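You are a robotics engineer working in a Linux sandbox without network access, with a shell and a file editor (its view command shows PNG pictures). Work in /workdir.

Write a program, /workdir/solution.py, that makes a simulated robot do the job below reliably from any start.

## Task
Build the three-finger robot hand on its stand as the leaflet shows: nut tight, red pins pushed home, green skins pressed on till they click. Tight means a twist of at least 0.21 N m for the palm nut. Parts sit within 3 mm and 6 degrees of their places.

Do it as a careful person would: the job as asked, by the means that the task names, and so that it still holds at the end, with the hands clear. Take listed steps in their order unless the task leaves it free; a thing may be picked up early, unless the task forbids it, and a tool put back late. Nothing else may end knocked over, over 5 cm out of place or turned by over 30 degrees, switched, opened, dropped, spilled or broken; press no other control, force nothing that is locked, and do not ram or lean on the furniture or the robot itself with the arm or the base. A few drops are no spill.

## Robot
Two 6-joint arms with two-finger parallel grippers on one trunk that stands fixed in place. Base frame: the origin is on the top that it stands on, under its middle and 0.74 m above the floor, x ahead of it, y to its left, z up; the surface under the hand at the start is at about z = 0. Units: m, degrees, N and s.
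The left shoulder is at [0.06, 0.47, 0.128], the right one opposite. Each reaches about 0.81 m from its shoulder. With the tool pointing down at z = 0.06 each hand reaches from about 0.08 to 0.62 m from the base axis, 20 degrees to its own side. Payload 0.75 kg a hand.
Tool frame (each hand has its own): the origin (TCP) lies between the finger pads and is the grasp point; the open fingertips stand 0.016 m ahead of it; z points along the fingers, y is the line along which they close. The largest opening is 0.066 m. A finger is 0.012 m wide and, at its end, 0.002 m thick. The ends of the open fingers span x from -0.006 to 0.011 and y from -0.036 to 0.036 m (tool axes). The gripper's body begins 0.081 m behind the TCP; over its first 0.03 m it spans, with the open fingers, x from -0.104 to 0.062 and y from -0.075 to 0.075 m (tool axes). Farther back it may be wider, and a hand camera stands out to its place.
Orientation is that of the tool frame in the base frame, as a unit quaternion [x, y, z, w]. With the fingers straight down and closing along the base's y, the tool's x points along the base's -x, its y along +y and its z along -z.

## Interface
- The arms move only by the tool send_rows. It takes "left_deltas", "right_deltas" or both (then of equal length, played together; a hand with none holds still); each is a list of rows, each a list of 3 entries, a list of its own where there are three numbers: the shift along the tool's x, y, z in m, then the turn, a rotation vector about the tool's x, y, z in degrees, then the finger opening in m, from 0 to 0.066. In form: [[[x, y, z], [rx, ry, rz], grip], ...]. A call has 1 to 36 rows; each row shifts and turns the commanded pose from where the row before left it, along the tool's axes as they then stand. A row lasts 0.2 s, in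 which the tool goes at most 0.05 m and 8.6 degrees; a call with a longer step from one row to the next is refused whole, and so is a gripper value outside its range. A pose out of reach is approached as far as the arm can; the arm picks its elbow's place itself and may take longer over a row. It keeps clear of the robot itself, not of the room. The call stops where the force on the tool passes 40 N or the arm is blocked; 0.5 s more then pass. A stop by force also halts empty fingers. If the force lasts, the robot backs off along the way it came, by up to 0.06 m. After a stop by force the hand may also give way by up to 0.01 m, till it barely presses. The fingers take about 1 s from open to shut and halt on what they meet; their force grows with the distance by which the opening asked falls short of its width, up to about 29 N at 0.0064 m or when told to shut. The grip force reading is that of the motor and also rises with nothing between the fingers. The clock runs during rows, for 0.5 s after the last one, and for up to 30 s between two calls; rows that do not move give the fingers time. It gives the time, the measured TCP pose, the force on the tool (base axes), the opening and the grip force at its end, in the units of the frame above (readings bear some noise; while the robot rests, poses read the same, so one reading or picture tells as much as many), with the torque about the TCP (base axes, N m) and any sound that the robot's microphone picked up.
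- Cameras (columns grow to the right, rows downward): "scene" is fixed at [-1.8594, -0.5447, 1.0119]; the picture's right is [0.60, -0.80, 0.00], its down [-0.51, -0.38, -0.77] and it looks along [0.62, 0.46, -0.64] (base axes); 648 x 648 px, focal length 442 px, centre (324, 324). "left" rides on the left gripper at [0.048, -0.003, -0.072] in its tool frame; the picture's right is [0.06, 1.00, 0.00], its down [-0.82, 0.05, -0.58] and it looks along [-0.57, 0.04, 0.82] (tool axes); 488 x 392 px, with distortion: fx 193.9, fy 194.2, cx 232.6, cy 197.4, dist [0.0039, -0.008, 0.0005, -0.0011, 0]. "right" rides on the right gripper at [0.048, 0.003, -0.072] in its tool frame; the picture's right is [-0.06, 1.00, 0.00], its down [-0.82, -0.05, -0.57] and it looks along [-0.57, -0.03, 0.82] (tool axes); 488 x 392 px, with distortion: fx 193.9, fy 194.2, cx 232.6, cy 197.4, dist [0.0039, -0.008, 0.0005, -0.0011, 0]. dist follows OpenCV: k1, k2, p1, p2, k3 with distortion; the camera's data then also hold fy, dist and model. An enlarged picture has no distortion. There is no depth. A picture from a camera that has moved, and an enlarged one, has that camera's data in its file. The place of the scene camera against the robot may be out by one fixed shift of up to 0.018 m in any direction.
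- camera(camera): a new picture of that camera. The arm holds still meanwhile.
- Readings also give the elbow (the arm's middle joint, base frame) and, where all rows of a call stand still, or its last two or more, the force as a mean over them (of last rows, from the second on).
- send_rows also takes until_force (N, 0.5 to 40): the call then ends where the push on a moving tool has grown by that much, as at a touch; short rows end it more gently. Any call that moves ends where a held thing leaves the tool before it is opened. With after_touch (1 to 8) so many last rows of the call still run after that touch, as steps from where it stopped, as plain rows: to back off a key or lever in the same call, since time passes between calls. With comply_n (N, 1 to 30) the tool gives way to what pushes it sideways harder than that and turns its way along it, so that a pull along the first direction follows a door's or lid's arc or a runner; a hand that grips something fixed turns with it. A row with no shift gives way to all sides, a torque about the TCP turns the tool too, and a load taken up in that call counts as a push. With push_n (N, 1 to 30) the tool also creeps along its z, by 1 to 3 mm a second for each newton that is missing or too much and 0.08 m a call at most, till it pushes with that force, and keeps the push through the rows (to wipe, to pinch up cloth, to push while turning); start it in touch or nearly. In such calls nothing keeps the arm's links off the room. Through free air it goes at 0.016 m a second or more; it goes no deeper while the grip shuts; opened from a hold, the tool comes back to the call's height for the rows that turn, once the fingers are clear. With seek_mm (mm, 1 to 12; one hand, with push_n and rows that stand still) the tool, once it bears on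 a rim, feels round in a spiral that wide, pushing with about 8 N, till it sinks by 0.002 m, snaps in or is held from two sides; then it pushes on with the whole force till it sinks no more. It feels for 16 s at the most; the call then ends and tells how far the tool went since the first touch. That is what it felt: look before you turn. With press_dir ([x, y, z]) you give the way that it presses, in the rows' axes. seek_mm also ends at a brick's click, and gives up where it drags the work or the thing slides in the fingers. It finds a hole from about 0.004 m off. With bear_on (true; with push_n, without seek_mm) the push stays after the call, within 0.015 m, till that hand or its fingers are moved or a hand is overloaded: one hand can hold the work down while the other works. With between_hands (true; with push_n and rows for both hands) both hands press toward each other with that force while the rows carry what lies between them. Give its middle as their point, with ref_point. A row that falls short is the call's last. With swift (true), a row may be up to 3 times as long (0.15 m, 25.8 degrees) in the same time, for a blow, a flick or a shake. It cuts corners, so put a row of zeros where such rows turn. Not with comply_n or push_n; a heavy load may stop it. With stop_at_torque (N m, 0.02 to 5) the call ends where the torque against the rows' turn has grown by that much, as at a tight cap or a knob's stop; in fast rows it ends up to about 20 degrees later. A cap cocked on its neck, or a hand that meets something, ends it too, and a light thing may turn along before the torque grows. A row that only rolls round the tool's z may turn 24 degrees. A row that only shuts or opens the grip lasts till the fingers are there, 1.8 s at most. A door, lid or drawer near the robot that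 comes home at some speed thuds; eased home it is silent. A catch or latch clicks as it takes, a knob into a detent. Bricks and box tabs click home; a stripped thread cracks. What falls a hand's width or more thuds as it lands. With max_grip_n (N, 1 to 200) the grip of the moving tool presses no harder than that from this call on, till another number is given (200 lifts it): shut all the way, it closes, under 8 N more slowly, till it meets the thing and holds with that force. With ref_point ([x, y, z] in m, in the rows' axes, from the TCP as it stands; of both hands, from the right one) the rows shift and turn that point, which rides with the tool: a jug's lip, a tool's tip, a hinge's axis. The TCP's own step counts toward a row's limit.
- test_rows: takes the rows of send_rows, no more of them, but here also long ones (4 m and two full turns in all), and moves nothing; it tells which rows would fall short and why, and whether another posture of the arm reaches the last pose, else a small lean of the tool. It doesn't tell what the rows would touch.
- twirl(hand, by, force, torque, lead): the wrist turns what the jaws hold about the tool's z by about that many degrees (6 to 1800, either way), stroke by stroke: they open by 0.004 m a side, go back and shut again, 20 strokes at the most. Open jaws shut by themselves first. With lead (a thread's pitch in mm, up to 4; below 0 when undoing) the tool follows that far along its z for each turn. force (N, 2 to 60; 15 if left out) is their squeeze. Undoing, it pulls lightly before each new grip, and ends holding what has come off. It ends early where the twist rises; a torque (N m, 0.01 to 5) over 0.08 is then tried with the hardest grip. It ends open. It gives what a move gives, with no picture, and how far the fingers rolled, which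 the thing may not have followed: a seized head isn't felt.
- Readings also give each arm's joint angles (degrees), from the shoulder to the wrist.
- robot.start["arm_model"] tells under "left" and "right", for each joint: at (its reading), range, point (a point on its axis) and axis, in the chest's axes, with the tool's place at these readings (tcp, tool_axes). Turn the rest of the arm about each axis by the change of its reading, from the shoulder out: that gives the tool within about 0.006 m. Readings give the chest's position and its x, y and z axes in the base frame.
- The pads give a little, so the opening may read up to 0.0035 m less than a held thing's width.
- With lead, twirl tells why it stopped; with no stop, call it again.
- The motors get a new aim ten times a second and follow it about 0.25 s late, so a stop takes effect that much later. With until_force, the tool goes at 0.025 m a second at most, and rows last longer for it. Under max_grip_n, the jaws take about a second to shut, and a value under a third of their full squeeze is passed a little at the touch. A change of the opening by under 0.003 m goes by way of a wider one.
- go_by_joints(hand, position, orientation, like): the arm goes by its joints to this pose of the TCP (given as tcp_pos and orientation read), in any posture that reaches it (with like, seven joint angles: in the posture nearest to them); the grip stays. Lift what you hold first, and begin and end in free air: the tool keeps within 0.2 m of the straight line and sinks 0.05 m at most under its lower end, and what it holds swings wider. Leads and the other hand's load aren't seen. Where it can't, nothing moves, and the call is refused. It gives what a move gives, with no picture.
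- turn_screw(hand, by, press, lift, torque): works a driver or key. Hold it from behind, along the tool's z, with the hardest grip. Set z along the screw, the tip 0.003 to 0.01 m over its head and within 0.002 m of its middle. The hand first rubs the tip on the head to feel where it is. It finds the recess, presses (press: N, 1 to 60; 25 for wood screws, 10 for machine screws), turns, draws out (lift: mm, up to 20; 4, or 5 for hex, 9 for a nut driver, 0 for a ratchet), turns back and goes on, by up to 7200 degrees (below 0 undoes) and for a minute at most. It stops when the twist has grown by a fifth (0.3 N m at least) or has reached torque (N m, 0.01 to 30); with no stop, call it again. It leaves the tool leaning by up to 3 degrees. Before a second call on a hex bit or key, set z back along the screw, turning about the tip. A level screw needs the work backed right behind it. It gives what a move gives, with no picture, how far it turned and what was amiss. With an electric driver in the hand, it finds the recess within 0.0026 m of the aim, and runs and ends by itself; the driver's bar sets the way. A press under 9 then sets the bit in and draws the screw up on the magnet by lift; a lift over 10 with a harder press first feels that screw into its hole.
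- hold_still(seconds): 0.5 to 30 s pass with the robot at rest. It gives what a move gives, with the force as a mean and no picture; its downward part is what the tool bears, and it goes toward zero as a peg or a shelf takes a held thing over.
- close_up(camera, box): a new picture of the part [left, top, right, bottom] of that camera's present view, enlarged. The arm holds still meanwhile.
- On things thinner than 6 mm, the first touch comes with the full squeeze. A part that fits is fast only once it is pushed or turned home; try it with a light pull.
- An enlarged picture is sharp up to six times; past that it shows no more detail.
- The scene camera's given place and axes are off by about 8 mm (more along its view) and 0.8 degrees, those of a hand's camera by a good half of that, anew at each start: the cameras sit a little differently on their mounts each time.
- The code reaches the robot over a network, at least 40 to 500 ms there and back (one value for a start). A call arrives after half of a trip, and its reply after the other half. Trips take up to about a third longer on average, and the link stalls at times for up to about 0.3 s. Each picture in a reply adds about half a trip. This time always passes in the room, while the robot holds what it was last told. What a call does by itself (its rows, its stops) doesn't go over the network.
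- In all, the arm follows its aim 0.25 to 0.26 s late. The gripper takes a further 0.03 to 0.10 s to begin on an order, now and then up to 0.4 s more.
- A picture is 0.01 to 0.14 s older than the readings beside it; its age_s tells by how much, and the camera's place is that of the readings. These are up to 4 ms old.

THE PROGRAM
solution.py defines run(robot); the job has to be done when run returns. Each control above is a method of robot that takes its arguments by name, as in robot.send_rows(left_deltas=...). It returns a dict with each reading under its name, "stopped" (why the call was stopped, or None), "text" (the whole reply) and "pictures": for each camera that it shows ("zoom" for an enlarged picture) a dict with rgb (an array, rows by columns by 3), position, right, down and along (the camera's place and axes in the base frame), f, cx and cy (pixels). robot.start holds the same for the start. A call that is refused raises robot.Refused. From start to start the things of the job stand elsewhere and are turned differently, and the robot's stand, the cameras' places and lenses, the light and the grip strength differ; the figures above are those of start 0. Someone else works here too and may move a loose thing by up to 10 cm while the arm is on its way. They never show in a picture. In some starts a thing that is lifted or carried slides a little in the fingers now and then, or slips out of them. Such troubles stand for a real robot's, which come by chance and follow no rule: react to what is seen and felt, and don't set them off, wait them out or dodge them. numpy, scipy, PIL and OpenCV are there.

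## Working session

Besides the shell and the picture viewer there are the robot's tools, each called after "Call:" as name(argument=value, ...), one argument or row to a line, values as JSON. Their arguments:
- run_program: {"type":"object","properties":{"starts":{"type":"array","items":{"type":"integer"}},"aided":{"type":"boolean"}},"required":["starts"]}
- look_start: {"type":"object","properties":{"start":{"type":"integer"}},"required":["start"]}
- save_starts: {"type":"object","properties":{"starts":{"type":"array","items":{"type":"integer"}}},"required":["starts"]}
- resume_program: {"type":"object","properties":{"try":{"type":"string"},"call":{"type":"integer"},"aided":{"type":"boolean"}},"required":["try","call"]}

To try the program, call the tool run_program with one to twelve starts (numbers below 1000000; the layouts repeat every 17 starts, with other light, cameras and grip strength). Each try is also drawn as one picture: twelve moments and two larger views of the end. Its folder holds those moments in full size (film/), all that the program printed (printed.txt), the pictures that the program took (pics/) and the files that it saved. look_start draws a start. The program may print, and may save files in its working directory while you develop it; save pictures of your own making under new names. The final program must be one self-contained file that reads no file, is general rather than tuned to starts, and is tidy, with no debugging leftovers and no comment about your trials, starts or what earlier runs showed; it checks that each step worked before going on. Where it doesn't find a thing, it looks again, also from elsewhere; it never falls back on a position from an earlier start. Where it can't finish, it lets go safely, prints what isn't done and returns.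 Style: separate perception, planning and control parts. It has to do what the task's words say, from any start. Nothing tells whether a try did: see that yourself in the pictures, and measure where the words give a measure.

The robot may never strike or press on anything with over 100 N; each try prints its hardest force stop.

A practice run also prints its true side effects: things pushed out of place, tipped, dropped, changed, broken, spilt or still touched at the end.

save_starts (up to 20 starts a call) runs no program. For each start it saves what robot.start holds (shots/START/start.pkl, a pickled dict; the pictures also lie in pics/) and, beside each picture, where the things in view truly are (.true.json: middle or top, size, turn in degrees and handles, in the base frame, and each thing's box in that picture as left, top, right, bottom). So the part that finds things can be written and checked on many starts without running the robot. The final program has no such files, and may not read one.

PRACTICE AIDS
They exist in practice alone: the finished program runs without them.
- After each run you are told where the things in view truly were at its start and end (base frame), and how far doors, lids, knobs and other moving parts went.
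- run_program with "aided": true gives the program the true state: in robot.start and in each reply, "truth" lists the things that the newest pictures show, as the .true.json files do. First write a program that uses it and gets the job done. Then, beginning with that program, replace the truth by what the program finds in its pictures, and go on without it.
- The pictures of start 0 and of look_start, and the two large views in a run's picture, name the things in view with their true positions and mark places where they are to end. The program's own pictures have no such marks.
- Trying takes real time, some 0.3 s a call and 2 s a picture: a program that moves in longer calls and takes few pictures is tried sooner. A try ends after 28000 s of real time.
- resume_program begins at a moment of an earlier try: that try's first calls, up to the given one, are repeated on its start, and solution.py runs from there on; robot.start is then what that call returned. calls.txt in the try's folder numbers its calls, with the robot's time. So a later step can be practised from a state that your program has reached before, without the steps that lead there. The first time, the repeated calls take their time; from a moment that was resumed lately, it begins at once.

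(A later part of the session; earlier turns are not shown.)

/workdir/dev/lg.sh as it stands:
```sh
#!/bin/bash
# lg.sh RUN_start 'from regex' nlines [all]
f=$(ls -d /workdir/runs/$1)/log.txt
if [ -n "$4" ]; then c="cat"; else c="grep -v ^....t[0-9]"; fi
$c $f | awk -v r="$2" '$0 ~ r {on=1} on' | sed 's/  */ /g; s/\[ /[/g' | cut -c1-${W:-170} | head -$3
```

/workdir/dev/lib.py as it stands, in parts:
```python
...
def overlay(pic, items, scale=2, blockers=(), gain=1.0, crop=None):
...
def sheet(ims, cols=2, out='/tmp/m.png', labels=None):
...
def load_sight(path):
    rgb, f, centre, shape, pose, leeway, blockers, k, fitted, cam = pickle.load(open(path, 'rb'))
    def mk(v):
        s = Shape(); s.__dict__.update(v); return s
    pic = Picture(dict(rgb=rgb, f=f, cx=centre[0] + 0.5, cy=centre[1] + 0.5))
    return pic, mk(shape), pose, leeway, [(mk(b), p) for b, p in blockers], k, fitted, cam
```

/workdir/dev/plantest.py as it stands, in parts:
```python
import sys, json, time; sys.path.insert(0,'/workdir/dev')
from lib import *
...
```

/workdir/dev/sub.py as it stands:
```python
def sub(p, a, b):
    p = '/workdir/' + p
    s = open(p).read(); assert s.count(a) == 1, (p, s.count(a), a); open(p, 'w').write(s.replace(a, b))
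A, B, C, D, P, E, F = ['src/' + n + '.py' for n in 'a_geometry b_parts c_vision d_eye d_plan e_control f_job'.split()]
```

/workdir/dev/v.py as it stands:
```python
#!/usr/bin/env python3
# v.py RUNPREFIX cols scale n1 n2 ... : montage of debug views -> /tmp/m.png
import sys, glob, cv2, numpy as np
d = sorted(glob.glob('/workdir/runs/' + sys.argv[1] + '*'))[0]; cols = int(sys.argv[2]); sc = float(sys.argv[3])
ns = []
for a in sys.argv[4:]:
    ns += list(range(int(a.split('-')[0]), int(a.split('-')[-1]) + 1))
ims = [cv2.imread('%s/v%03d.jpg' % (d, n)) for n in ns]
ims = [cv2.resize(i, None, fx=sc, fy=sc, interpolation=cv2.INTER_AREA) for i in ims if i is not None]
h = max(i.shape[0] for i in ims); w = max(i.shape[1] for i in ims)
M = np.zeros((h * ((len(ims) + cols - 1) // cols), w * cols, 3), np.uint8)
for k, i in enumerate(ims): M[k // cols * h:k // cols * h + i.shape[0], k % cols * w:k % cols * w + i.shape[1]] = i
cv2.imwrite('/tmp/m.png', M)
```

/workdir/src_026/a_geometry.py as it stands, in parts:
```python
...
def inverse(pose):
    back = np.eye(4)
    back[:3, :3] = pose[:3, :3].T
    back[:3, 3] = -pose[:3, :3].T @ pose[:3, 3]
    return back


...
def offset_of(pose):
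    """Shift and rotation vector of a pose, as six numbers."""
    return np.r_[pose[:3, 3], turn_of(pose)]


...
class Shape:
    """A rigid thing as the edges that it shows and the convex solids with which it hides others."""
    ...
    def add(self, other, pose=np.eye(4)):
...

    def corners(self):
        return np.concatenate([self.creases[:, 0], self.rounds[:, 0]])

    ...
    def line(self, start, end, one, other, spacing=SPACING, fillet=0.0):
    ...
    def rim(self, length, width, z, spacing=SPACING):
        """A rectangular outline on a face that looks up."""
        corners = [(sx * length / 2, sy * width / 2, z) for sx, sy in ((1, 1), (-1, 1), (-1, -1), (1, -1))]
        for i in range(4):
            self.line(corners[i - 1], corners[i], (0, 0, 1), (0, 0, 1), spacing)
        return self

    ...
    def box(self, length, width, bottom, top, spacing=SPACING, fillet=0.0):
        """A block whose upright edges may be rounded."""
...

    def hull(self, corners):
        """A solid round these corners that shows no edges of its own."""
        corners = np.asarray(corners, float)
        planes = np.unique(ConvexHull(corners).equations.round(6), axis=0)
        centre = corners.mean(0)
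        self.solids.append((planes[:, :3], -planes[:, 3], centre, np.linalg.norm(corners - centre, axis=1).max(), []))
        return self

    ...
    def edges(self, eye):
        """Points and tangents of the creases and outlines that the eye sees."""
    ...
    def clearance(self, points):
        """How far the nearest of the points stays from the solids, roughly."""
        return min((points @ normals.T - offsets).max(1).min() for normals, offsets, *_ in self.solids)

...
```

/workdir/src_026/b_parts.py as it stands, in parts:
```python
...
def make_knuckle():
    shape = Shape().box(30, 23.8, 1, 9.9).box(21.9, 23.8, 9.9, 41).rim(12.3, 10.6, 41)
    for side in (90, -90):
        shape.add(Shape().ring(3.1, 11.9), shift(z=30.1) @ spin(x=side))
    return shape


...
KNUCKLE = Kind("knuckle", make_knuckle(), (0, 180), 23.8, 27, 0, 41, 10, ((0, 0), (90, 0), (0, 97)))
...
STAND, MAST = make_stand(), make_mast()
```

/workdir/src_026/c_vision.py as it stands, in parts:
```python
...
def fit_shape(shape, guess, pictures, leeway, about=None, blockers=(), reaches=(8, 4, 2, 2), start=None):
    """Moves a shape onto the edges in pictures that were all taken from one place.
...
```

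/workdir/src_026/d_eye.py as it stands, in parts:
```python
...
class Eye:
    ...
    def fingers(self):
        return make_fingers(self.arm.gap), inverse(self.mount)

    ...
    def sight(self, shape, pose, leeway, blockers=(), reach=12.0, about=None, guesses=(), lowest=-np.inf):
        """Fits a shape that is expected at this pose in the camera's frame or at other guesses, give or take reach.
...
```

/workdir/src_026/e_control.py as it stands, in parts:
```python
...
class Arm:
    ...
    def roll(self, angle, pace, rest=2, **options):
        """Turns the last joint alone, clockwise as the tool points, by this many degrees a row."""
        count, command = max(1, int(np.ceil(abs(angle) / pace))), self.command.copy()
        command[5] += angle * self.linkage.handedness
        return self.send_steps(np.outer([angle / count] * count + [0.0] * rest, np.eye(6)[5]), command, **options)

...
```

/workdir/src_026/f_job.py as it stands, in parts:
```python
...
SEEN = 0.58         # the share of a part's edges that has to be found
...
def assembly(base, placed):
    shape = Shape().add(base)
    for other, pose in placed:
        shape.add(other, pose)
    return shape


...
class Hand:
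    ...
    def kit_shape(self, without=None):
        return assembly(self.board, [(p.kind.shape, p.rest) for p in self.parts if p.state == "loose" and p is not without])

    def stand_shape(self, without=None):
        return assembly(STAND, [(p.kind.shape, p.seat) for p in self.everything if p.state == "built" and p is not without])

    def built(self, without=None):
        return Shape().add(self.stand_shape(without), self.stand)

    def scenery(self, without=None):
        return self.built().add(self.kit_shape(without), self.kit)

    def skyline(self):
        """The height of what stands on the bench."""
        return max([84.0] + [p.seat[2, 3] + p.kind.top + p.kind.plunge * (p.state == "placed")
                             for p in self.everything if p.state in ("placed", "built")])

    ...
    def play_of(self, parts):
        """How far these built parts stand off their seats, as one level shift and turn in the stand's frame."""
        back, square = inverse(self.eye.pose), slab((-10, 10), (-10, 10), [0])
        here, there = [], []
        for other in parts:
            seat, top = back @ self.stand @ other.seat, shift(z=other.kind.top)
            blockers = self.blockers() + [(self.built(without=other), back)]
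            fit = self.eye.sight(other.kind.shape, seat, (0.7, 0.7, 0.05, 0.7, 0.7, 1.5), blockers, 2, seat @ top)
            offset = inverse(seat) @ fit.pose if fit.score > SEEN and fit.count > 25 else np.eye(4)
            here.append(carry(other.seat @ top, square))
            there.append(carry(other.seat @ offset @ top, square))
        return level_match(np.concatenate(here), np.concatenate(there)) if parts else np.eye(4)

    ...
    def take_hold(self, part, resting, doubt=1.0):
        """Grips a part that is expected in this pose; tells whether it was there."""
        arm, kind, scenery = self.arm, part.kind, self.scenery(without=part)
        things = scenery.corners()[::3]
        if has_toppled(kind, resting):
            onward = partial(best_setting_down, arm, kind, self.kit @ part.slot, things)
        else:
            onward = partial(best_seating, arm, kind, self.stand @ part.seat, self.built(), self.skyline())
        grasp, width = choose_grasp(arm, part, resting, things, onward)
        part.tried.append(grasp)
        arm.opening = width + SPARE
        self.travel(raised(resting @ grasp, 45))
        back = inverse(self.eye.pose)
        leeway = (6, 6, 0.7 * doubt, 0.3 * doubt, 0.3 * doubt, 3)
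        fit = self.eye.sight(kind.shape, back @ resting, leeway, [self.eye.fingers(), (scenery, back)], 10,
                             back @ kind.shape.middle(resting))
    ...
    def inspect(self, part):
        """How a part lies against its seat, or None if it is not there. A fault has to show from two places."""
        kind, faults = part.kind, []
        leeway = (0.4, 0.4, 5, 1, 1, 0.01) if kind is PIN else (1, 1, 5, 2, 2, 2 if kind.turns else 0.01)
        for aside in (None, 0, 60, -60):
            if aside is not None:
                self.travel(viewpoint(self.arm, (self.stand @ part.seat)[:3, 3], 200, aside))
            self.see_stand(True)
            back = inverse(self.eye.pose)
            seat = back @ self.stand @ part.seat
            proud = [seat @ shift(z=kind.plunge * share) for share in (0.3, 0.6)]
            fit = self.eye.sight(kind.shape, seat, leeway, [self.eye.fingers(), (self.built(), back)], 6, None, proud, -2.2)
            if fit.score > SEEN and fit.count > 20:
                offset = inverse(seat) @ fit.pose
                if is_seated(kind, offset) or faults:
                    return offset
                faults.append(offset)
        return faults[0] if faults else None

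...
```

```bash
cd /workdir && sed -n 368,397p runs/026_start121/log.txt | sed 's/  */ /g' | cut -c1-200; echo; for s in 100 109 120 122 123 124 125 126 127 128 129; do echo == $s; grep -B7 TWIST runs/026_start$s/log.txt | sed 's/  */ /g' | cut -c1-150 | awk 'NR==1||NR>=6'; done
```

```text
 t434 l rows 4 at [201.03 -33.26 97.91] lead [-0.02 0.05 -0. 0. 0.21 -0.01] F [ 3. -9.8 2. ] gap 36.3 
 settled at 0.0 gap 0.5 beside [ 0.04 -0.83 0. ]
 t434 l rows 1 at [201.13 -33.56 97.91] lead [-0.02 -0.02 0.12 0. 0.15 -0.01] F [ 1.5 -6.5 0.1] gap 27.9 
REGRIP 1.94 gap 27.9
 t436 l rows 4 at [201.13 -33.46 97.91] lead [ 0. 0.02 -0.04 -0. 0.02 0. ] F [-1.7 6. -1. ] gap 27.9 
 t447 l rows 30 at [202.17 -31.98 98.5 ] lead [ 0.09 0.16 -0.15 0.11 -0.03 -0.17] F [-2.6 7.5 -1.3] gap 27.2 {'stop_at_torque': 0.15} 
 t448 l rows 1 at [201.58 -32.49 98.47] lead [ 0.08 0.08 -0.02 -0.07 -0.1 0.2 ] F [-0.9 2.5 -1.1] gap 36.3 
 t452 l rows 17 at [201.52 -34.28 98.99] lead [ 0. 0.13 -0.03 0.04 0.24 0.32] F [ 2.6 -7.6 0.5] gap 36.3 
 sight v065 x1.7 score 0.83 n 119 off [ 0.56 -0.03 0.07 0.05 0.03 0. ]
 t454 l rows 4 at [199.88 -32.26 97.49] lead [-0.11 0.29 -0.35 -0.07 0.2 0.35] F [-0.3 -0.1 -1.8] gap 36.3 
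 t455 l rows 4 at [200.58 -32.16 97.51] lead [-0.07 0.23 -0.24 0.03 0.09 0.36] F [ 0.9 -0.1 -0.3] gap 36.3 
 settled at 0.0 gap 0.9 beside [-0.7 0.38 0. ]
 t456 l rows 1 at [201.07 -32.06 97.51] lead [-0.04 0.3 -0.35 0.08 0.23 0.4 ] F [ 0.4 -0.1 0.8] gap 27.9 
REGRIP 1.10 gap 27.9
 t457 l rows 4 at [201.06 -32.56 97.58] lead [ 0.04 -0.08 0.14 -0.14 -0.03 0.63] F [ 1.6 -4.1 -0.5] gap 27.4 
 EXTRA 265 {'stopped in row 11 (left hand)': 'the torque grew by the amount asked; the commanded pose is now the measured one'}
 t462 l rows 84 at [199.8 -33.15 97.78] lead [0. 1.39 0.37 0. 0. 0. ] F [ 0. 1.9 -0.4] gap 27.2 {'stop_at_torque': 0.15} stopped in row 11 (left hand): the torque grew by the amount asked; the command
 t464 l rows 5 at [199.79 -33.25 97.77] lead [ 0.01 1.35 0.43 -0.02 -0.05 -1.98] F [-0.1 -2.7 2.7] gap 27.2 
 t465 l rows 5 at [199.65 -33.27 97.77] lead [-0.01 1.36 0.42 -0.02 -0.04 -1.98] F [-1.5 4.1 -0.3] gap 27.2 
 t467 l rows 5 at [199.61 -33.18 97.78] lead [-0.01 1.39 0.36 -0.01 0.01 -2.15] F [-1.5 4.4 0. ] gap 27.2 
 t468 l rows 5 at [199.48 -33.19 97.78] lead [-0.02 1.33 0.47 0.01 -0.14 -2.46] F [-1.5 4.6 -1.4] gap 27.3 
 t470 l rows 5 at [199.34 -33.29 97.87] lead [ 0.01 1.34 0.48 -0.11 -0.13 -2.47] F [-1.6 5. -0.1] gap 27.4 
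 t472 l rows 5 at [199.09 -33.39 97.87] lead [-0.02 1.34 0.47 -0.11 -0.11 -2.45] F [-2.2 4.5 0.3] gap 27.4 
 t473 l rows 5 at [198.76 -33.4 97.87] lead [-0.04 1.28 0.59 -0.12 -0.27 -2.34] F [ 0.2 -1.6 1.2] gap 27.9 
 t475 l rows 5 at [198.32 -33.6 97.87] lead [-0.09 1.27 0.59 -0.12 -0.25 -2.26] F [ 1.1 -4.6 0.7] gap 27.9 
 t476 l rows 5 at [197.76 -33.7 97.94] lead [-0.09 1.38 0.41 -0.27 -0.05 -2.02] F [-2.8 5.3 1. ] gap 28.1 
 t478 l rows 5 at [197.22 -33.9 97.94] lead [-0.15 1.38 0.41 -0.28 -0.04 -1.96] F [-3. 6. 0.1] gap 28.1 
 t480 l rows 5 at [189.94 -36.17 97.98] lead [-0.84 1.29 0.55 -0.66 -0.11 -1.11] F [-4.8 -2.9 0. ] gap 22.1 
 t481 l rows 5 at [189.21 -35.85 97.86] lead [-0.82 1.32 0.49 -0.88 -0.18 -1.46] F [-3.8 -2.2 -0.3] gap 21.4 
 t483 l rows 5 at [188.57 -35.85 97.78] lead [-0.92 1.36 0.39 -0.78 -0.1 -1.39] F [-5.3 3.2 0.5] gap 21.0 

== 100
== 109
 t442 l rows 5 at [223.72 -19.28 95.27] lead [ 0.04 1.39 0.35 -0.12 0.01 -2.19] F [-0.8 2.4 -0.7] gap 27.0 
 t451 l rows 5 at [223.26 -19.15 95.35] lead [ 0.01 1.45 0.27 -0.18 0.03 -2.64] F [-0.7 -0.4 0.5] gap 27.1 
 t453 l rows 5 at [223.17 -19.14 95.35] lead [ 0. 1.45 0.26 -0.19 0.03 -2.73] F [-1.4 -0.9 -0.4] gap 27.1 
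TWIST 0.299
== 120
 t484 l rows 5 at [153. -59.48 94.2 ] lead [ 0.02 1.57 0.19 -0.08 0.16 -1.67] F [ 1.6 -10.7 4. ] gap 26.8 
 t492 l rows 5 at [153. -59.3 94.09] lead [-0.03 1.56 0.17 0.06 0.15 -2.7 ] F [-0.5 -1.6 0.7] gap 27.0 
 t494 l rows 5 at [153. -59.28 94.1 ] lead [ 0.03 1.67 -0.02 -0.09 0.36 -2.55] F [-0.7 -0.8 0.4] gap 27.0 
TWIST 0.311
== 122
 t810 l rows 5 at [141.53 -7.97 97.27] lead [-0.02 1.36 0.26 0.01 0.13 -1.68] F [ 0.9 -0.3 -0.5] gap 27.0 
 t819 l rows 5 at [141.68 -7.8 97.27] lead [ 0.03 1.41 0.19 -0.08 0.2 -2.05] F [-1.7 2.4 -0.4] gap 27.0 
 t821 l rows 5 at [141.59 -7.79 97.17] lead [ 0.04 1.32 0.31 -0.13 0.03 -2.22] F [ 0.6 -2.3 1. ] gap 27.0 
TWIST 0.297
== 123
 t539 l rows 5 at [153.44 -34.04 96.62] lead [-0.01 1.45 0.26 0.02 0.13 -1.99] F [-2.3 5.7 0.4] gap 26.8 
 t549 l rows 5 at [153.49 -33.78 96.43] lead [ 0.01 1.44 0.24 0.05 0.13 -2.63] F [-1.7 4.1 0.2] gap 27.0 
 t551 l rows 5 at [153.46 -33.84 96.42] lead [ 0. 1.41 0.3 0.04 0.09 -2.91] F [-1.4 4.4 0.1] gap 27.0 
TWIST 0.310
== 124
 t517 l rows 5 at [189.35 -33.36 96.94] lead [ 0.12 1.35 0.45 -0.29 -0.09 -1.66] F [-0.5 1.1 -0.7] gap 27.0 
 t525 l rows 5 at [188.87 -33.25 96.94] lead [ 0.05 1.42 0.33 -0.18 0. -2.55] F [ 0.1 -3.3 0.8] gap 27.0 
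 t526 l rows 5 at [188.73 -33.25 96.94] lead [ 0.07 1.42 0.31 -0.26 0.01 -2.81] F [ 0. -2.8 1.9] gap 27.0 
TWIST 0.289
== 125
 t479 l rows 5 at [141.6 -26.97 96.37] lead [ 0. 1.34 0.37 -0.01 -0.01 -2.08] F [0.2 0.1 0.3] gap 26.9 
 t488 l rows 5 at [141.25 -26.86 96.37] lead [ 0.03 1.41 0.26 -0.1 0.13 -2.38] F [-1. 1.3 -0.2] gap 26.9 
 t489 l rows 5 at [141.21 -26.73 96.38] lead [ 0.05 1.41 0.25 -0.16 0.11 -2.48] F [ 0.6 -6. 2.6] gap 26.9 
TWIST 0.313
== 126
 t518 l rows 5 at [223.93 -20.29 95.16] lead [ 0.09 1.28 0.55 -0.24 -0.19 -1.69] F [-1. 2.6 -0.8] gap 27.2 
 t526 l rows 5 at [223.62 -20.56 95.28] lead [ 0.01 1.3 0.55 -0.18 -0.12 -2.32] F [-2.7 3.9 0.6] gap 27.4 
 t528 l rows 5 at [223.45 -20.65 95.3 ] lead [-0.06 1.27 0.59 -0.06 -0.16 -2.3 ] F [-2.8 6.5 0.8] gap 27.7 
TWIST 0.290
== 127
 t789 l rows 5 at [157. -11.55 94.4 ] lead [ 0.07 1.39 0.25 -0.18 0.16 -1.59] F [ 1.1 -6.8 5.8] gap 27.0 
 t798 l rows 5 at [157.48 -11.7 94.4 ] lead [ 0.08 1.33 0.36 -0.12 0.05 -2.17] F [-1.4 5.5 -0.4] gap 27.2 
 t799 l rows 5 at [157.42 -11.81 94.3 ] lead [ 0.08 1.33 0.34 -0.17 0.11 -2.35] F [ 1.3 -7.3 3.9] gap 27.2 
TWIST 0.288
== 128
 t449 l rows 5 at [179.78 -5.88 96.28] lead [ 0.06 1.33 0.38 -0.11 -0. -1.59] F [-1.7 0.4 0.8] gap 27.2 
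 t458 l rows 5 at [179.88 -5.74 96.28] lead [ 0.08 1.39 0.29 -0.14 0.11 -2.4 ] F [-0.9 6.6 -0.9] gap 27.2 
 t459 l rows 5 at [179.88 -5.79 96.24] lead [ 0.16 1.34 0.37 -0.36 0.03 -2.19] F [-1.6 1.7 0.7] gap 27.2 
TWIST 0.285
== 129
 t572 l rows 5 at [165.8 -69.66 94.68] lead [ 0.01 1.54 0.32 -0.01 0.06 -1.92] F [ 1.7 -6.6 3.3] gap 27.0 
 t580 l rows 5 at [166.01 -69.63 94.79] lead [ 0.06 1.41 0.59 -0.07 -0.19 -2.65] F [ 0.4 -1.4 0.2] gap 27.0 
 t582 l rows 5 at [166.02 -69.62 94.79] lead [ 0.07 1.51 0.4 -0.1 -0.01 -2.85] F [-0.2 4.2 0.1] gap 27.0 
TWIST 0.287
```

```bash
cd /workdir && ls runs/026_start121 | grep -v -E '^(v|s)[0-9]+' | head -40; cat runs/026_start121/printed.txt | head -60 | cut -c1-400
```

```text
calls.txt
ck_00_33.bin
ck_01_62.bin
ck_02_92.bin
ck_03_189.bin
ck_04_290.bin
ck_05_334.bin
ck_06_376.bin
ck_07_400.bin
ck_08_432.bin
ck_09_461.bin
ck_10_492.bin
ck_11_515.bin
ck_12_538.bin
ck_13_563.bin
ck_14_592.bin
ck_15_616.bin
ck_16_641.bin
film
film.png
log.txt
pics
printed.txt
solution.py
truth.txt
link: a move was stopped: stopped in row 11 (right hand): the held thing left the tool; the commanded pose is now the measured one
The hand is built.
```

```bash
cd /workdir && sed -n 262,268p runs/026_start121/calls.txt | cut -c1-300; ls runs/026_start121/pics | head; ls runs/026_start121/film | head -20; for s in 100 109 120 121 122 123 124 125 126 127 128 129; do grep HOLD runs/026_start$s/log.txt | sed 's/.*gap//' | awk '{printf "%s ", $2}'; echo; done
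```

```text
262 454.9 s send_rows
263 455.9 s send_rows
264 457.2 s send_rows
265 461.9 s send_rows
266 463.5 s send_rows
267 465.1 s send_rows
268 466.7 s send_rows
000_left.json
000_left.png
000_right.json
000_right.png
000_scene.json
000_scene.png
003_zoom.json
003_zoom.png
006_zoom.json
006_zoom.png
00_0s.png
01_40s.png
02_84s.png
03_144s.png
04_208s.png
05_286s.png
06_396s.png
07_554s.png
08_734s.png
09_909s.png
10_1065s.png
11_1164s.png
20.6 21.0 20.7 20.3 
32.9 32.8 32.6 33.0 32.8 32.6 33.3 33.3 33.1 32.9 32.9 33.0 32.8 33.1 33.5 33.2 33.5 
33.0 33.0 33.4 33.2 33.1 33.0 33.2 32.9 33.3 33.2 33.5 32.6 32.8 32.7 32.9 33.0 32.4 
21.5 22.2 21.3 22.2 21.7 21.6 22.4 22.0 22.2 22.5 22.1 22.2 21.9 22.1 22.0 21.8 22.0 22.5 
33.3 32.9 0.0 0.0 32.9 32.5 33.2 33.3 33.2 33.5 33.1 32.8 33.6 33.2 32.7 33.1 33.1 32.5 32.5 32.4 33.3 33.3 32.7 
33.0 33.0 32.8 32.9 33.5 32.9 33.1 33.2 33.2 32.8 33.4 33.0 33.2 33.0 32.7 32.8 33.6 
32.9 32.8 33.9 33.1 33.1 33.2 32.9 33.0 33.6 33.0 33.3 32.6 32.6 33.0 33.0 33.4 33.4 
33.4 32.7 33.4 33.5 32.8 33.3 33.0 33.1 32.8 33.2 33.3 33.6 32.8 32.6 32.9 33.0 33.1 33.2 
24.6 25.2 25.2 25.1 24.5 25.6 24.7 25.4 25.3 25.0 24.8 25.2 25.1 25.3 24.9 25.0 25.3 
27.3 28.1 28.2 27.9 28.0 28.1 27.8 28.2 27.9 28.4 28.0 28.3 27.8 28.7 27.6 28.0 27.9 
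23.4 23.3 23.1 23.1 23.3 23.5 23.0 22.7 23.2 23.1 22.6 22.4 22.4 22.9 23.1 23.0 22.9 
32.9 33.4 32.8 33.3 32.5 32.4 33.0 32.9 32.8 32.9 33.3 33.3 32.8 33.2 33.2 33.3 33.3 
```

```bash
cd /workdir && W=200 dev/lg.sh 026_start122 'PART knuckle 1' 90; python3 dev/v.py 026_start122 4 0.5 15-30
```

```text
PART knuckle 1 loose t388 call 149
 sight v046 x5.9 score 0.79 n 233 off [3.01 -4.95 0.28 -0.4 0.19 0.01]
 settled at 0.0 gap -0.3 beside [-0.05 0.97 0. ]
HOLD True [2.84 -0. 42.68 -127.04 127.14 0.13] gap 21.5 33.2 lean 1 base 100 [90.6 -6.65 134.97 0.03 52.83 87.09]
PART knuckle 1 held t407 call 156
 sight v047 x4.5 score 0.68 n 222 off [0.2 0.44 0.48 0.41 0.06 0.18]
 sight v048 x3.9 score 0.74 n 222 off [0.19 0.46 0.45 0.43 0.04 0.2 ]
 sight v049 x2.0 score 0.91 n 502 off [1.02 1.84 -0.34 0.18 -0.1 -0.13]
 settled at 19.0 gap 18.8 beside [-0.07 0.73 0. ]
 sight v050 x4.5 score 0.74 n 222 off [0. 0.01 -0.05 -0.09 0.01 -0.01]
 sight v051 x3.9 score 0.76 n 222 off [-0.03 0.05 -0.15 -0.13 0.07 0.1 ]
 sight v052 x1.8 score 0.90 n 410 off [-0.33 0.47 -0.09 0.04 0.12 0.06]
AIMED gap 18.7 beside [0.09 0.44 0. ] lean 1 room 14.7 strain 0.0 stand [142.37 -6.42] -9.7 scale [0.6 0.91 1. 1.02 1.05 0.93]
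 settled at 13.0 gap 14.8 beside [0.31 -0.34 -0. ]
LOWER to 0 gap 1.7 beside [0.56 -0.44 -0. ]
ENTER gap 1.7 beside [0.56 -0.44 -0. ]
LOWER to 0 gap 0.8 beside [0.59 -0.75 -0. ]
PRESS gap 0.6 beside [0.69 -0.15 -0. ] []
 settled at 1.8 gap 2.6 beside [-0.02 -0.18 -0. ]
PART knuckle 1 placed t441 call 175
 sight v053 x1.9 score 0.91 n 555 off [-0.27 -0.69 -0.13 -0.1 -0.01 0.07]
 sight v054 x6.0 score 0.84 n 208 off [0.21 1.24 0.8 1.01 0.03 -0.01]
INSPECT [0.21 1.24 0.8 1.01 0.03 -0.01]
CHECKPOINT 01 177
PART knuckle 2 loose t441 call 177
 sight v055 x5.2 score 0.79 n 220 off [2.89 -5.71 0.31 -0.2 0.1 0.14]
 settled at 0.0 gap 0.2 beside [-0. -0.52 0. ]
HOLD True [7.71 -0. 42.76 121.9 -122.06 -10.34] gap 21.3 33.3 lean 10 base 166 [97.98 4.76 121.7 -12.32 55.77 101.73]
PART knuckle 2 held t457 call 183
 sight v056 x4.2 score 0.77 n 228 off [-0.27 0.69 0.54 0.38 0.36 0.32]
 sight v057 x2.0 score 0.77 n 693 off [0.11 -0.98 0.06 -0.49 -0.43 -0.26]
 settled at 19.0 gap 20.8 beside [-0.94 -1.17 0. ]
 sight v058 x4.2 score 0.69 n 228 off [0. -0.19 0.03 -0.45 0.04 0. ]
 sight v059 x3.7 score 0.79 n 228 off [-0.02 -0.05 -0.06 0.04 0.06 0.04]
 sight v060 x2.0 score 0.75 n 627 off [0.44 0.91 0. 0.08 -0.11 -0.01]
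AIMED gap 20.8 beside [-1.31 -1.68 0. ] lean 10 room 14.3 strain 0.0 stand [142.4 -7.57] -10.0 scale [0.6 0.89 0.98 0.96 0.99 1.01]
 settled at 13.0 gap 14.5 beside [-0.33 0.48 -0. ]
LOWER to 0 gap 10.1 beside [-0.13 0.03 -0. ]
 settled at 13.0 gap 14.1 beside [-0.71 0.31 -0.01]
LOWER to 0 gap 4.6 beside [0.2 0.1 0. ]
ENTER gap 4.6 beside [0.21 -0.15 0. ]
LOWER to 0 gap 2.3 beside [0.41 -0.12 0. ]
PRESS gap 0.4 beside [0.4 0.29 0. ] []
 settled at 1.6 gap 3.0 beside [0. 0.07 -0. ]
PART knuckle 2 placed t502 call 208
 sight v061 x1.9 score 0.81 n 783 off [-0.25 0.3 -0.11 0.11 0.15 0.09]
 sight v062 x5.9 score 0.90 n 197 off [0.42 -1.32 0.63 -1.74 0.02 0.17]
INSPECT [0.42 -1.32 0.63 -1.74 0.02 0.17]
CHECKPOINT 02 210
PART cover 3 loose t502 call 210
 sight v063 x2.1 score 0.82 n 465 off [-5.48 -6.13 0.3 -0.07 0.26 -0.05]
 settled at 0.0 gap 1.0 beside [0.09 -0.08 0. ]
HOLD True [3.16 0. 31.54 -0.16 -179.79 0.05] gap 29.1 33.2 lean 0 base 81 [66.92 -7.23 138.16 -0.61 49.37 63.82]
PART cover 3 held t523 call 217
 sight v064 x1.7 score 0.85 n 553 off [0.53 0.05 0.45 -0.06 -0.01 0.09]
 sight v065 x2.0 score 0.94 n 197 off [-0.18 -0.47 1.24 0.19 -0.14 0.06]
 settled at 36.0 gap 35.1 beside [0.69 1.26 0. ]
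 sight v066 x1.7 score 0.89 n 552 off [-0.03 0.01 -0. 0.02 -0.02 -0.02]
 sight v067 x2.0 score 0.94 n 199 off [-0.18 0.88 0. 0.32 -0.03 0.12]
 sight v068 x6.0 score 0.69 n 39 off [-0.09 -0.07 -0. -0.01 0.17 -0.11]
 sight v069 x6.0 score 0.64 n 53 off [0.41 0.07 0.01 -0.19 -0.2 -0.11]
 sight v070 x6.0 score 0.74 n 54 off [-0.02 -0.06 0. 0.13 0.01 0.26]
PLAY [-0.13 0.05] -0.00
AIMED gap 35.1 beside [0.87 0.92 0.01] lean 0 room 2.1 strain 0.0 stand [141.71 -7.18] -9.7 scale [0.55 0.88 0.97 0.92 1.01 1.07]
 settled at 34.0 gap 35.5 beside [0.48 -0.12 0. ]
LOWER to 21 gap 29.1 beside [0.68 -1.76 -0. ]
 settled at 34.0 gap 35.4 beside [0.56 -0.14 0. ]
LOWER to 21 gap 27.1 beside [1.79 -1.35 0. ]
 settled at 34.0 gap 34.2 beside [1.34 -0.32 0.01]
LOWER to 21 gap 30.7 beside [1.66 -1.97 0. ]
MISS gap 37.0 beside [2.62 -3.67 0. ]
 settled at 36.0 gap 36.0 beside [0.44 0.37 0. ]
 sight v071 x1.7 score 0.90 n 571 off [-0.44 0.6 0.78 1.81 1.19 0.09]
 sight v072 x2.0 score 0.91 n 209 off [0.55 0.12 -0.24 -0.08 -0.07 -0.05]
 sight v073 x6.0 score 0.67 n 39 off [0.08 0.01 0. 0.01 0.11 0.14]
 sight v074 x5.9 score 0.64 n 53 off [0.2 -0.16 0.01 -0.14 -0.18 -0.06]
 sight v075 x6.0 score 0.80 n 68 off [0.2 0.05 0.02 0.12 -0.5 -0.27]
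PLAY [0.08 0.08] -0.04
AIMED gap 36.9 beside [-0.35 0.97 0. ] lean 1 room 0.3 strain 0.0 stand [142.04 -7.1 ] -9.7 scale [0.55 0.89 1.01 0.92 1.04 1.02]
 settled at 34.0 gap 32.3 beside [0. 0.45 0. ]
LOWER to 21 gap 22.6 beside [0.66 -0.74 0. ]
ENTER gap 22.6 beside [0.66 -0.74 0. ]
LOWER to 0 gap 1.1 beside [0.78 -0.19 0. ]
PRESS gap -0.1 beside [1.28 -0.18 0.01] []
PART cover 3 placed t593 call 262
 sight v076 x2.0 score 0.54 n 983 off [0.55 -0.3 1.32 -0.09 0.03 -0.27]
 sight v077 x2.2 score 0.95 n 340 off [0.04 0.24 -1.31 -0.05 0.41 -0.07]
INSPECT [0.04 0.24 -1.31 -0.05 0.41 -0.07]
CHECKPOINT 03 264
PART nut 4 loose t593 call 264
```

View /tmp/m.png

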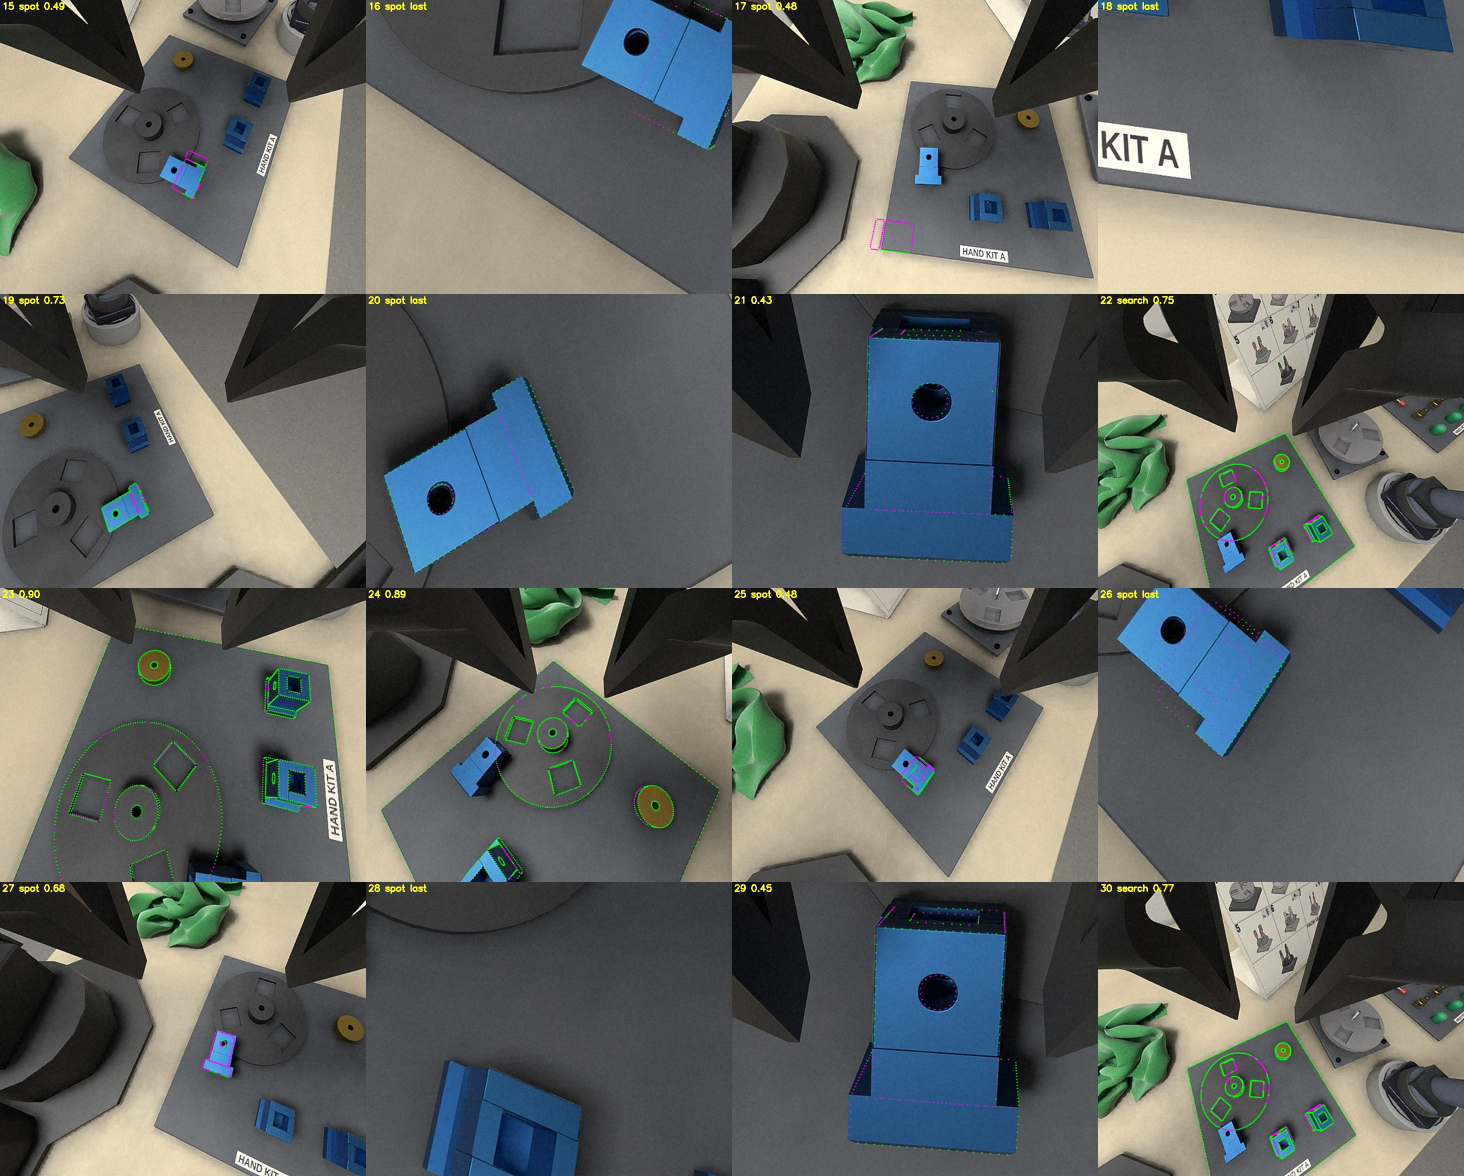

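```bash
cd /workdir && cat > /tmp/p1.py <<'EOF'
import sys; sys.path.insert(0, '/workdir/dev')
from sub import *
sub(A, '''    def corners(self):
''', '''    def bulk(self):
        """The same solids without any edges."""
        shape = Shape()
        shape.solids = self.solids
        return shape

    def corners(self):
''')
sub(A, '''    def hull(self, corners):
''', '''    def prism(self, outline, width):
        """The edges of an outline in x and z that is drawn out along y."""
        corners, side = np.insert(np.array(outline, float), 1, 0, axis=1), np.array([0, width / 2, 0])
        faces = np.cross(side, corners - np.roll(corners, 1, axis=0))
        for i, corner in enumerate(corners):
            self.line(corners[i - 1] - side, corners[i - 1] + side, faces[i - 1], faces[i])
            for y in (side, -side):
                self.line(corners[i - 1] + y, corner + y, faces[i], y)
        return self

    def hull(self, corners):
''')
sub(B, '''    shape = Shape().box(30, 23.8, 1, 9.9).box(21.9, 23.8, 9.9, 41).rim(12.3, 10.6, 41)
''', '''    half = [(15, 1), (15, 9.9), (10.95, 9.9), (10.95, 41)]
    shape = Shape().box(30, 23.8, 1, 9.9).box(21.9, 23.8, 9.9, 41).bulk().rim(12.3, 10.6, 41)
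    shape.prism(half + [(-x, z) for x, z in reversed(half)], 23.8)
''')
sub(F, '''        return assembly(STAND, [(p.kind.shape, p.seat) for p in self.everything if p.state == "built" and p is not without])
''', '''        """The stand with its parts; one that has not been checked yet only hides what lies behind it."""
        return assembly(STAND, [(p.kind.shape if p.state == "built" else p.kind.shape.bulk(), p.seat)
                                for p in self.everything if p.state in ("placed", "built") and p is not without])
''')
sub(F, "return self.built().add(self.kit_shape(without), self.kit)", "return self.built(without).add(self.kit_shape(without), self.kit)")
sub(F, "onward = partial(best_seating, arm, kind, self.stand @ part.seat, self.built(), self.skyline())", "onward = partial(best_seating, arm, kind, self.stand @ part.seat, self.built(without=part), self.skyline())")
sub(F, '''            fit = self.eye.sight(kind.shape, seat, leeway, [self.eye.fingers(), (self.built(), back)], 6, None, proud, -2.2)
''', '''            blockers = [self.eye.fingers(), (self.built(without=part), back)]
            fit = self.eye.sight(kind.shape, seat, leeway, blockers, 6, None, proud, -2.2)
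''')
sub(F, "if fit.score > SEEN and fit.count > 25 else np.eye(4)", "if fit.score > 0.4 and fit.count > 25 else np.eye(4)")
EOF
python3 /tmp/p1.py && cat > /tmp/t1.py <<'EOF'
import sys; sys.path.insert(0, '/workdir/dev')
from lib import *
k = KNUCKLE.shape
c = k.creases
# outward check: point + 0.3*(one+other) must be outside for convex creases
out = np.array([k.clearance((p + 0.3*a - 0.3*b)[None]) for p, t, a, b in c]); print(len(c), (out < 0).sum())
import glob
res = []
for s in (109, 120, 121, 122, 126, 128):
    for f in sorted(glob.glob('/workdir/runs/026_start%d/s0*.pkl' % s))[:45]:
        pic, shape, pose, leeway, blockers, kw, fitted, cam = load_sight(f)
        if len(shape.solids) == 2 and abs(shape.corners()[:, 2].max() - 41) < 0.1 and not isinstance(pose, list):
            a = fit_shape(shape, pose, [pic], leeway, kw['about'], blockers, (4, 2, 2), fitted)
            b = fit_shape(k, pose, [pic], leeway, kw['about'], blockers, (4, 2, 2), fitted)
            res.append((a.score, b.score, *np.abs(offset_of(inverse(a.pose) @ b.pose))))
res = np.array(res); print(len(res), res.mean(0), np.sort(res[:, 0])[:8], np.sort(res[:, 1])[:8])
EOF
python3 /tmp/t1.py; python3 dev/v.py 026_start121 3 0.62 69 70 72 84 85 86
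```

```text
360 30
110 [0.76 0.77 0.   0.03 0.02 0.04 0.01 0.02] [0.43 0.46 0.54 0.56 0.58 0.58 0.59 0.59] [0.49 0.52 0.56 0.58 0.58 0.59 0.6  0.61]
```

View /tmp/m.png

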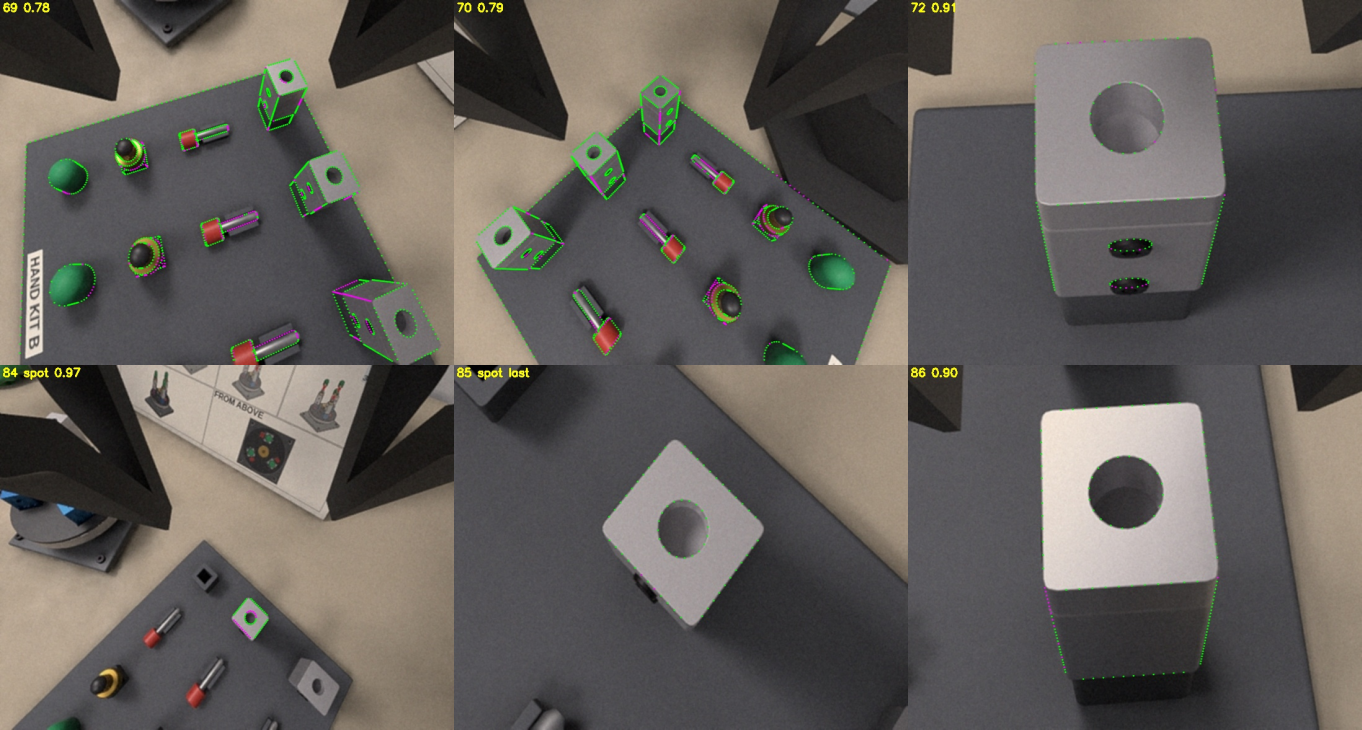

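```bash
cd /workdir && cat > /tmp/t1.py <<'EOF'
import sys; sys.path.insert(0, '/workdir/dev')
from lib import *
k = KNUCKLE.shape
import glob
res = []
for s in (109, 120, 121, 122, 126, 128):
    for f in sorted(glob.glob('/workdir/runs/026_start%d/s0*.pkl' % s))[:45]:
        pic, shape, pose, leeway, blockers, kw, fitted, cam = load_sight(f)
        if len(shape.solids) == 2 and abs(shape.corners()[:, 2].max() - 41) < 0.1 and not isinstance(pose, list):
            b = fit_shape(k, pose, [pic], leeway, kw['about'], blockers, (4, 2, 2), fitted)
            res.append((b.score, f[-16:], overlay(pic, [(k, b.pose)], 1.4, blockers, 1.6)))
res.sort(key=lambda r: r[0])
pick = res[2:8] + res[30::27]
sheet([cv2.resize(np.ascontiguousarray(r[2]), None, fx=0.72, fy=0.72, interpolation=cv2.INTER_AREA) for r in pick], 3, labels=['%.2f %s' % r[:2] for r in pick])
EOF
python3 /tmp/t1.py
```

```text
(no output)
```

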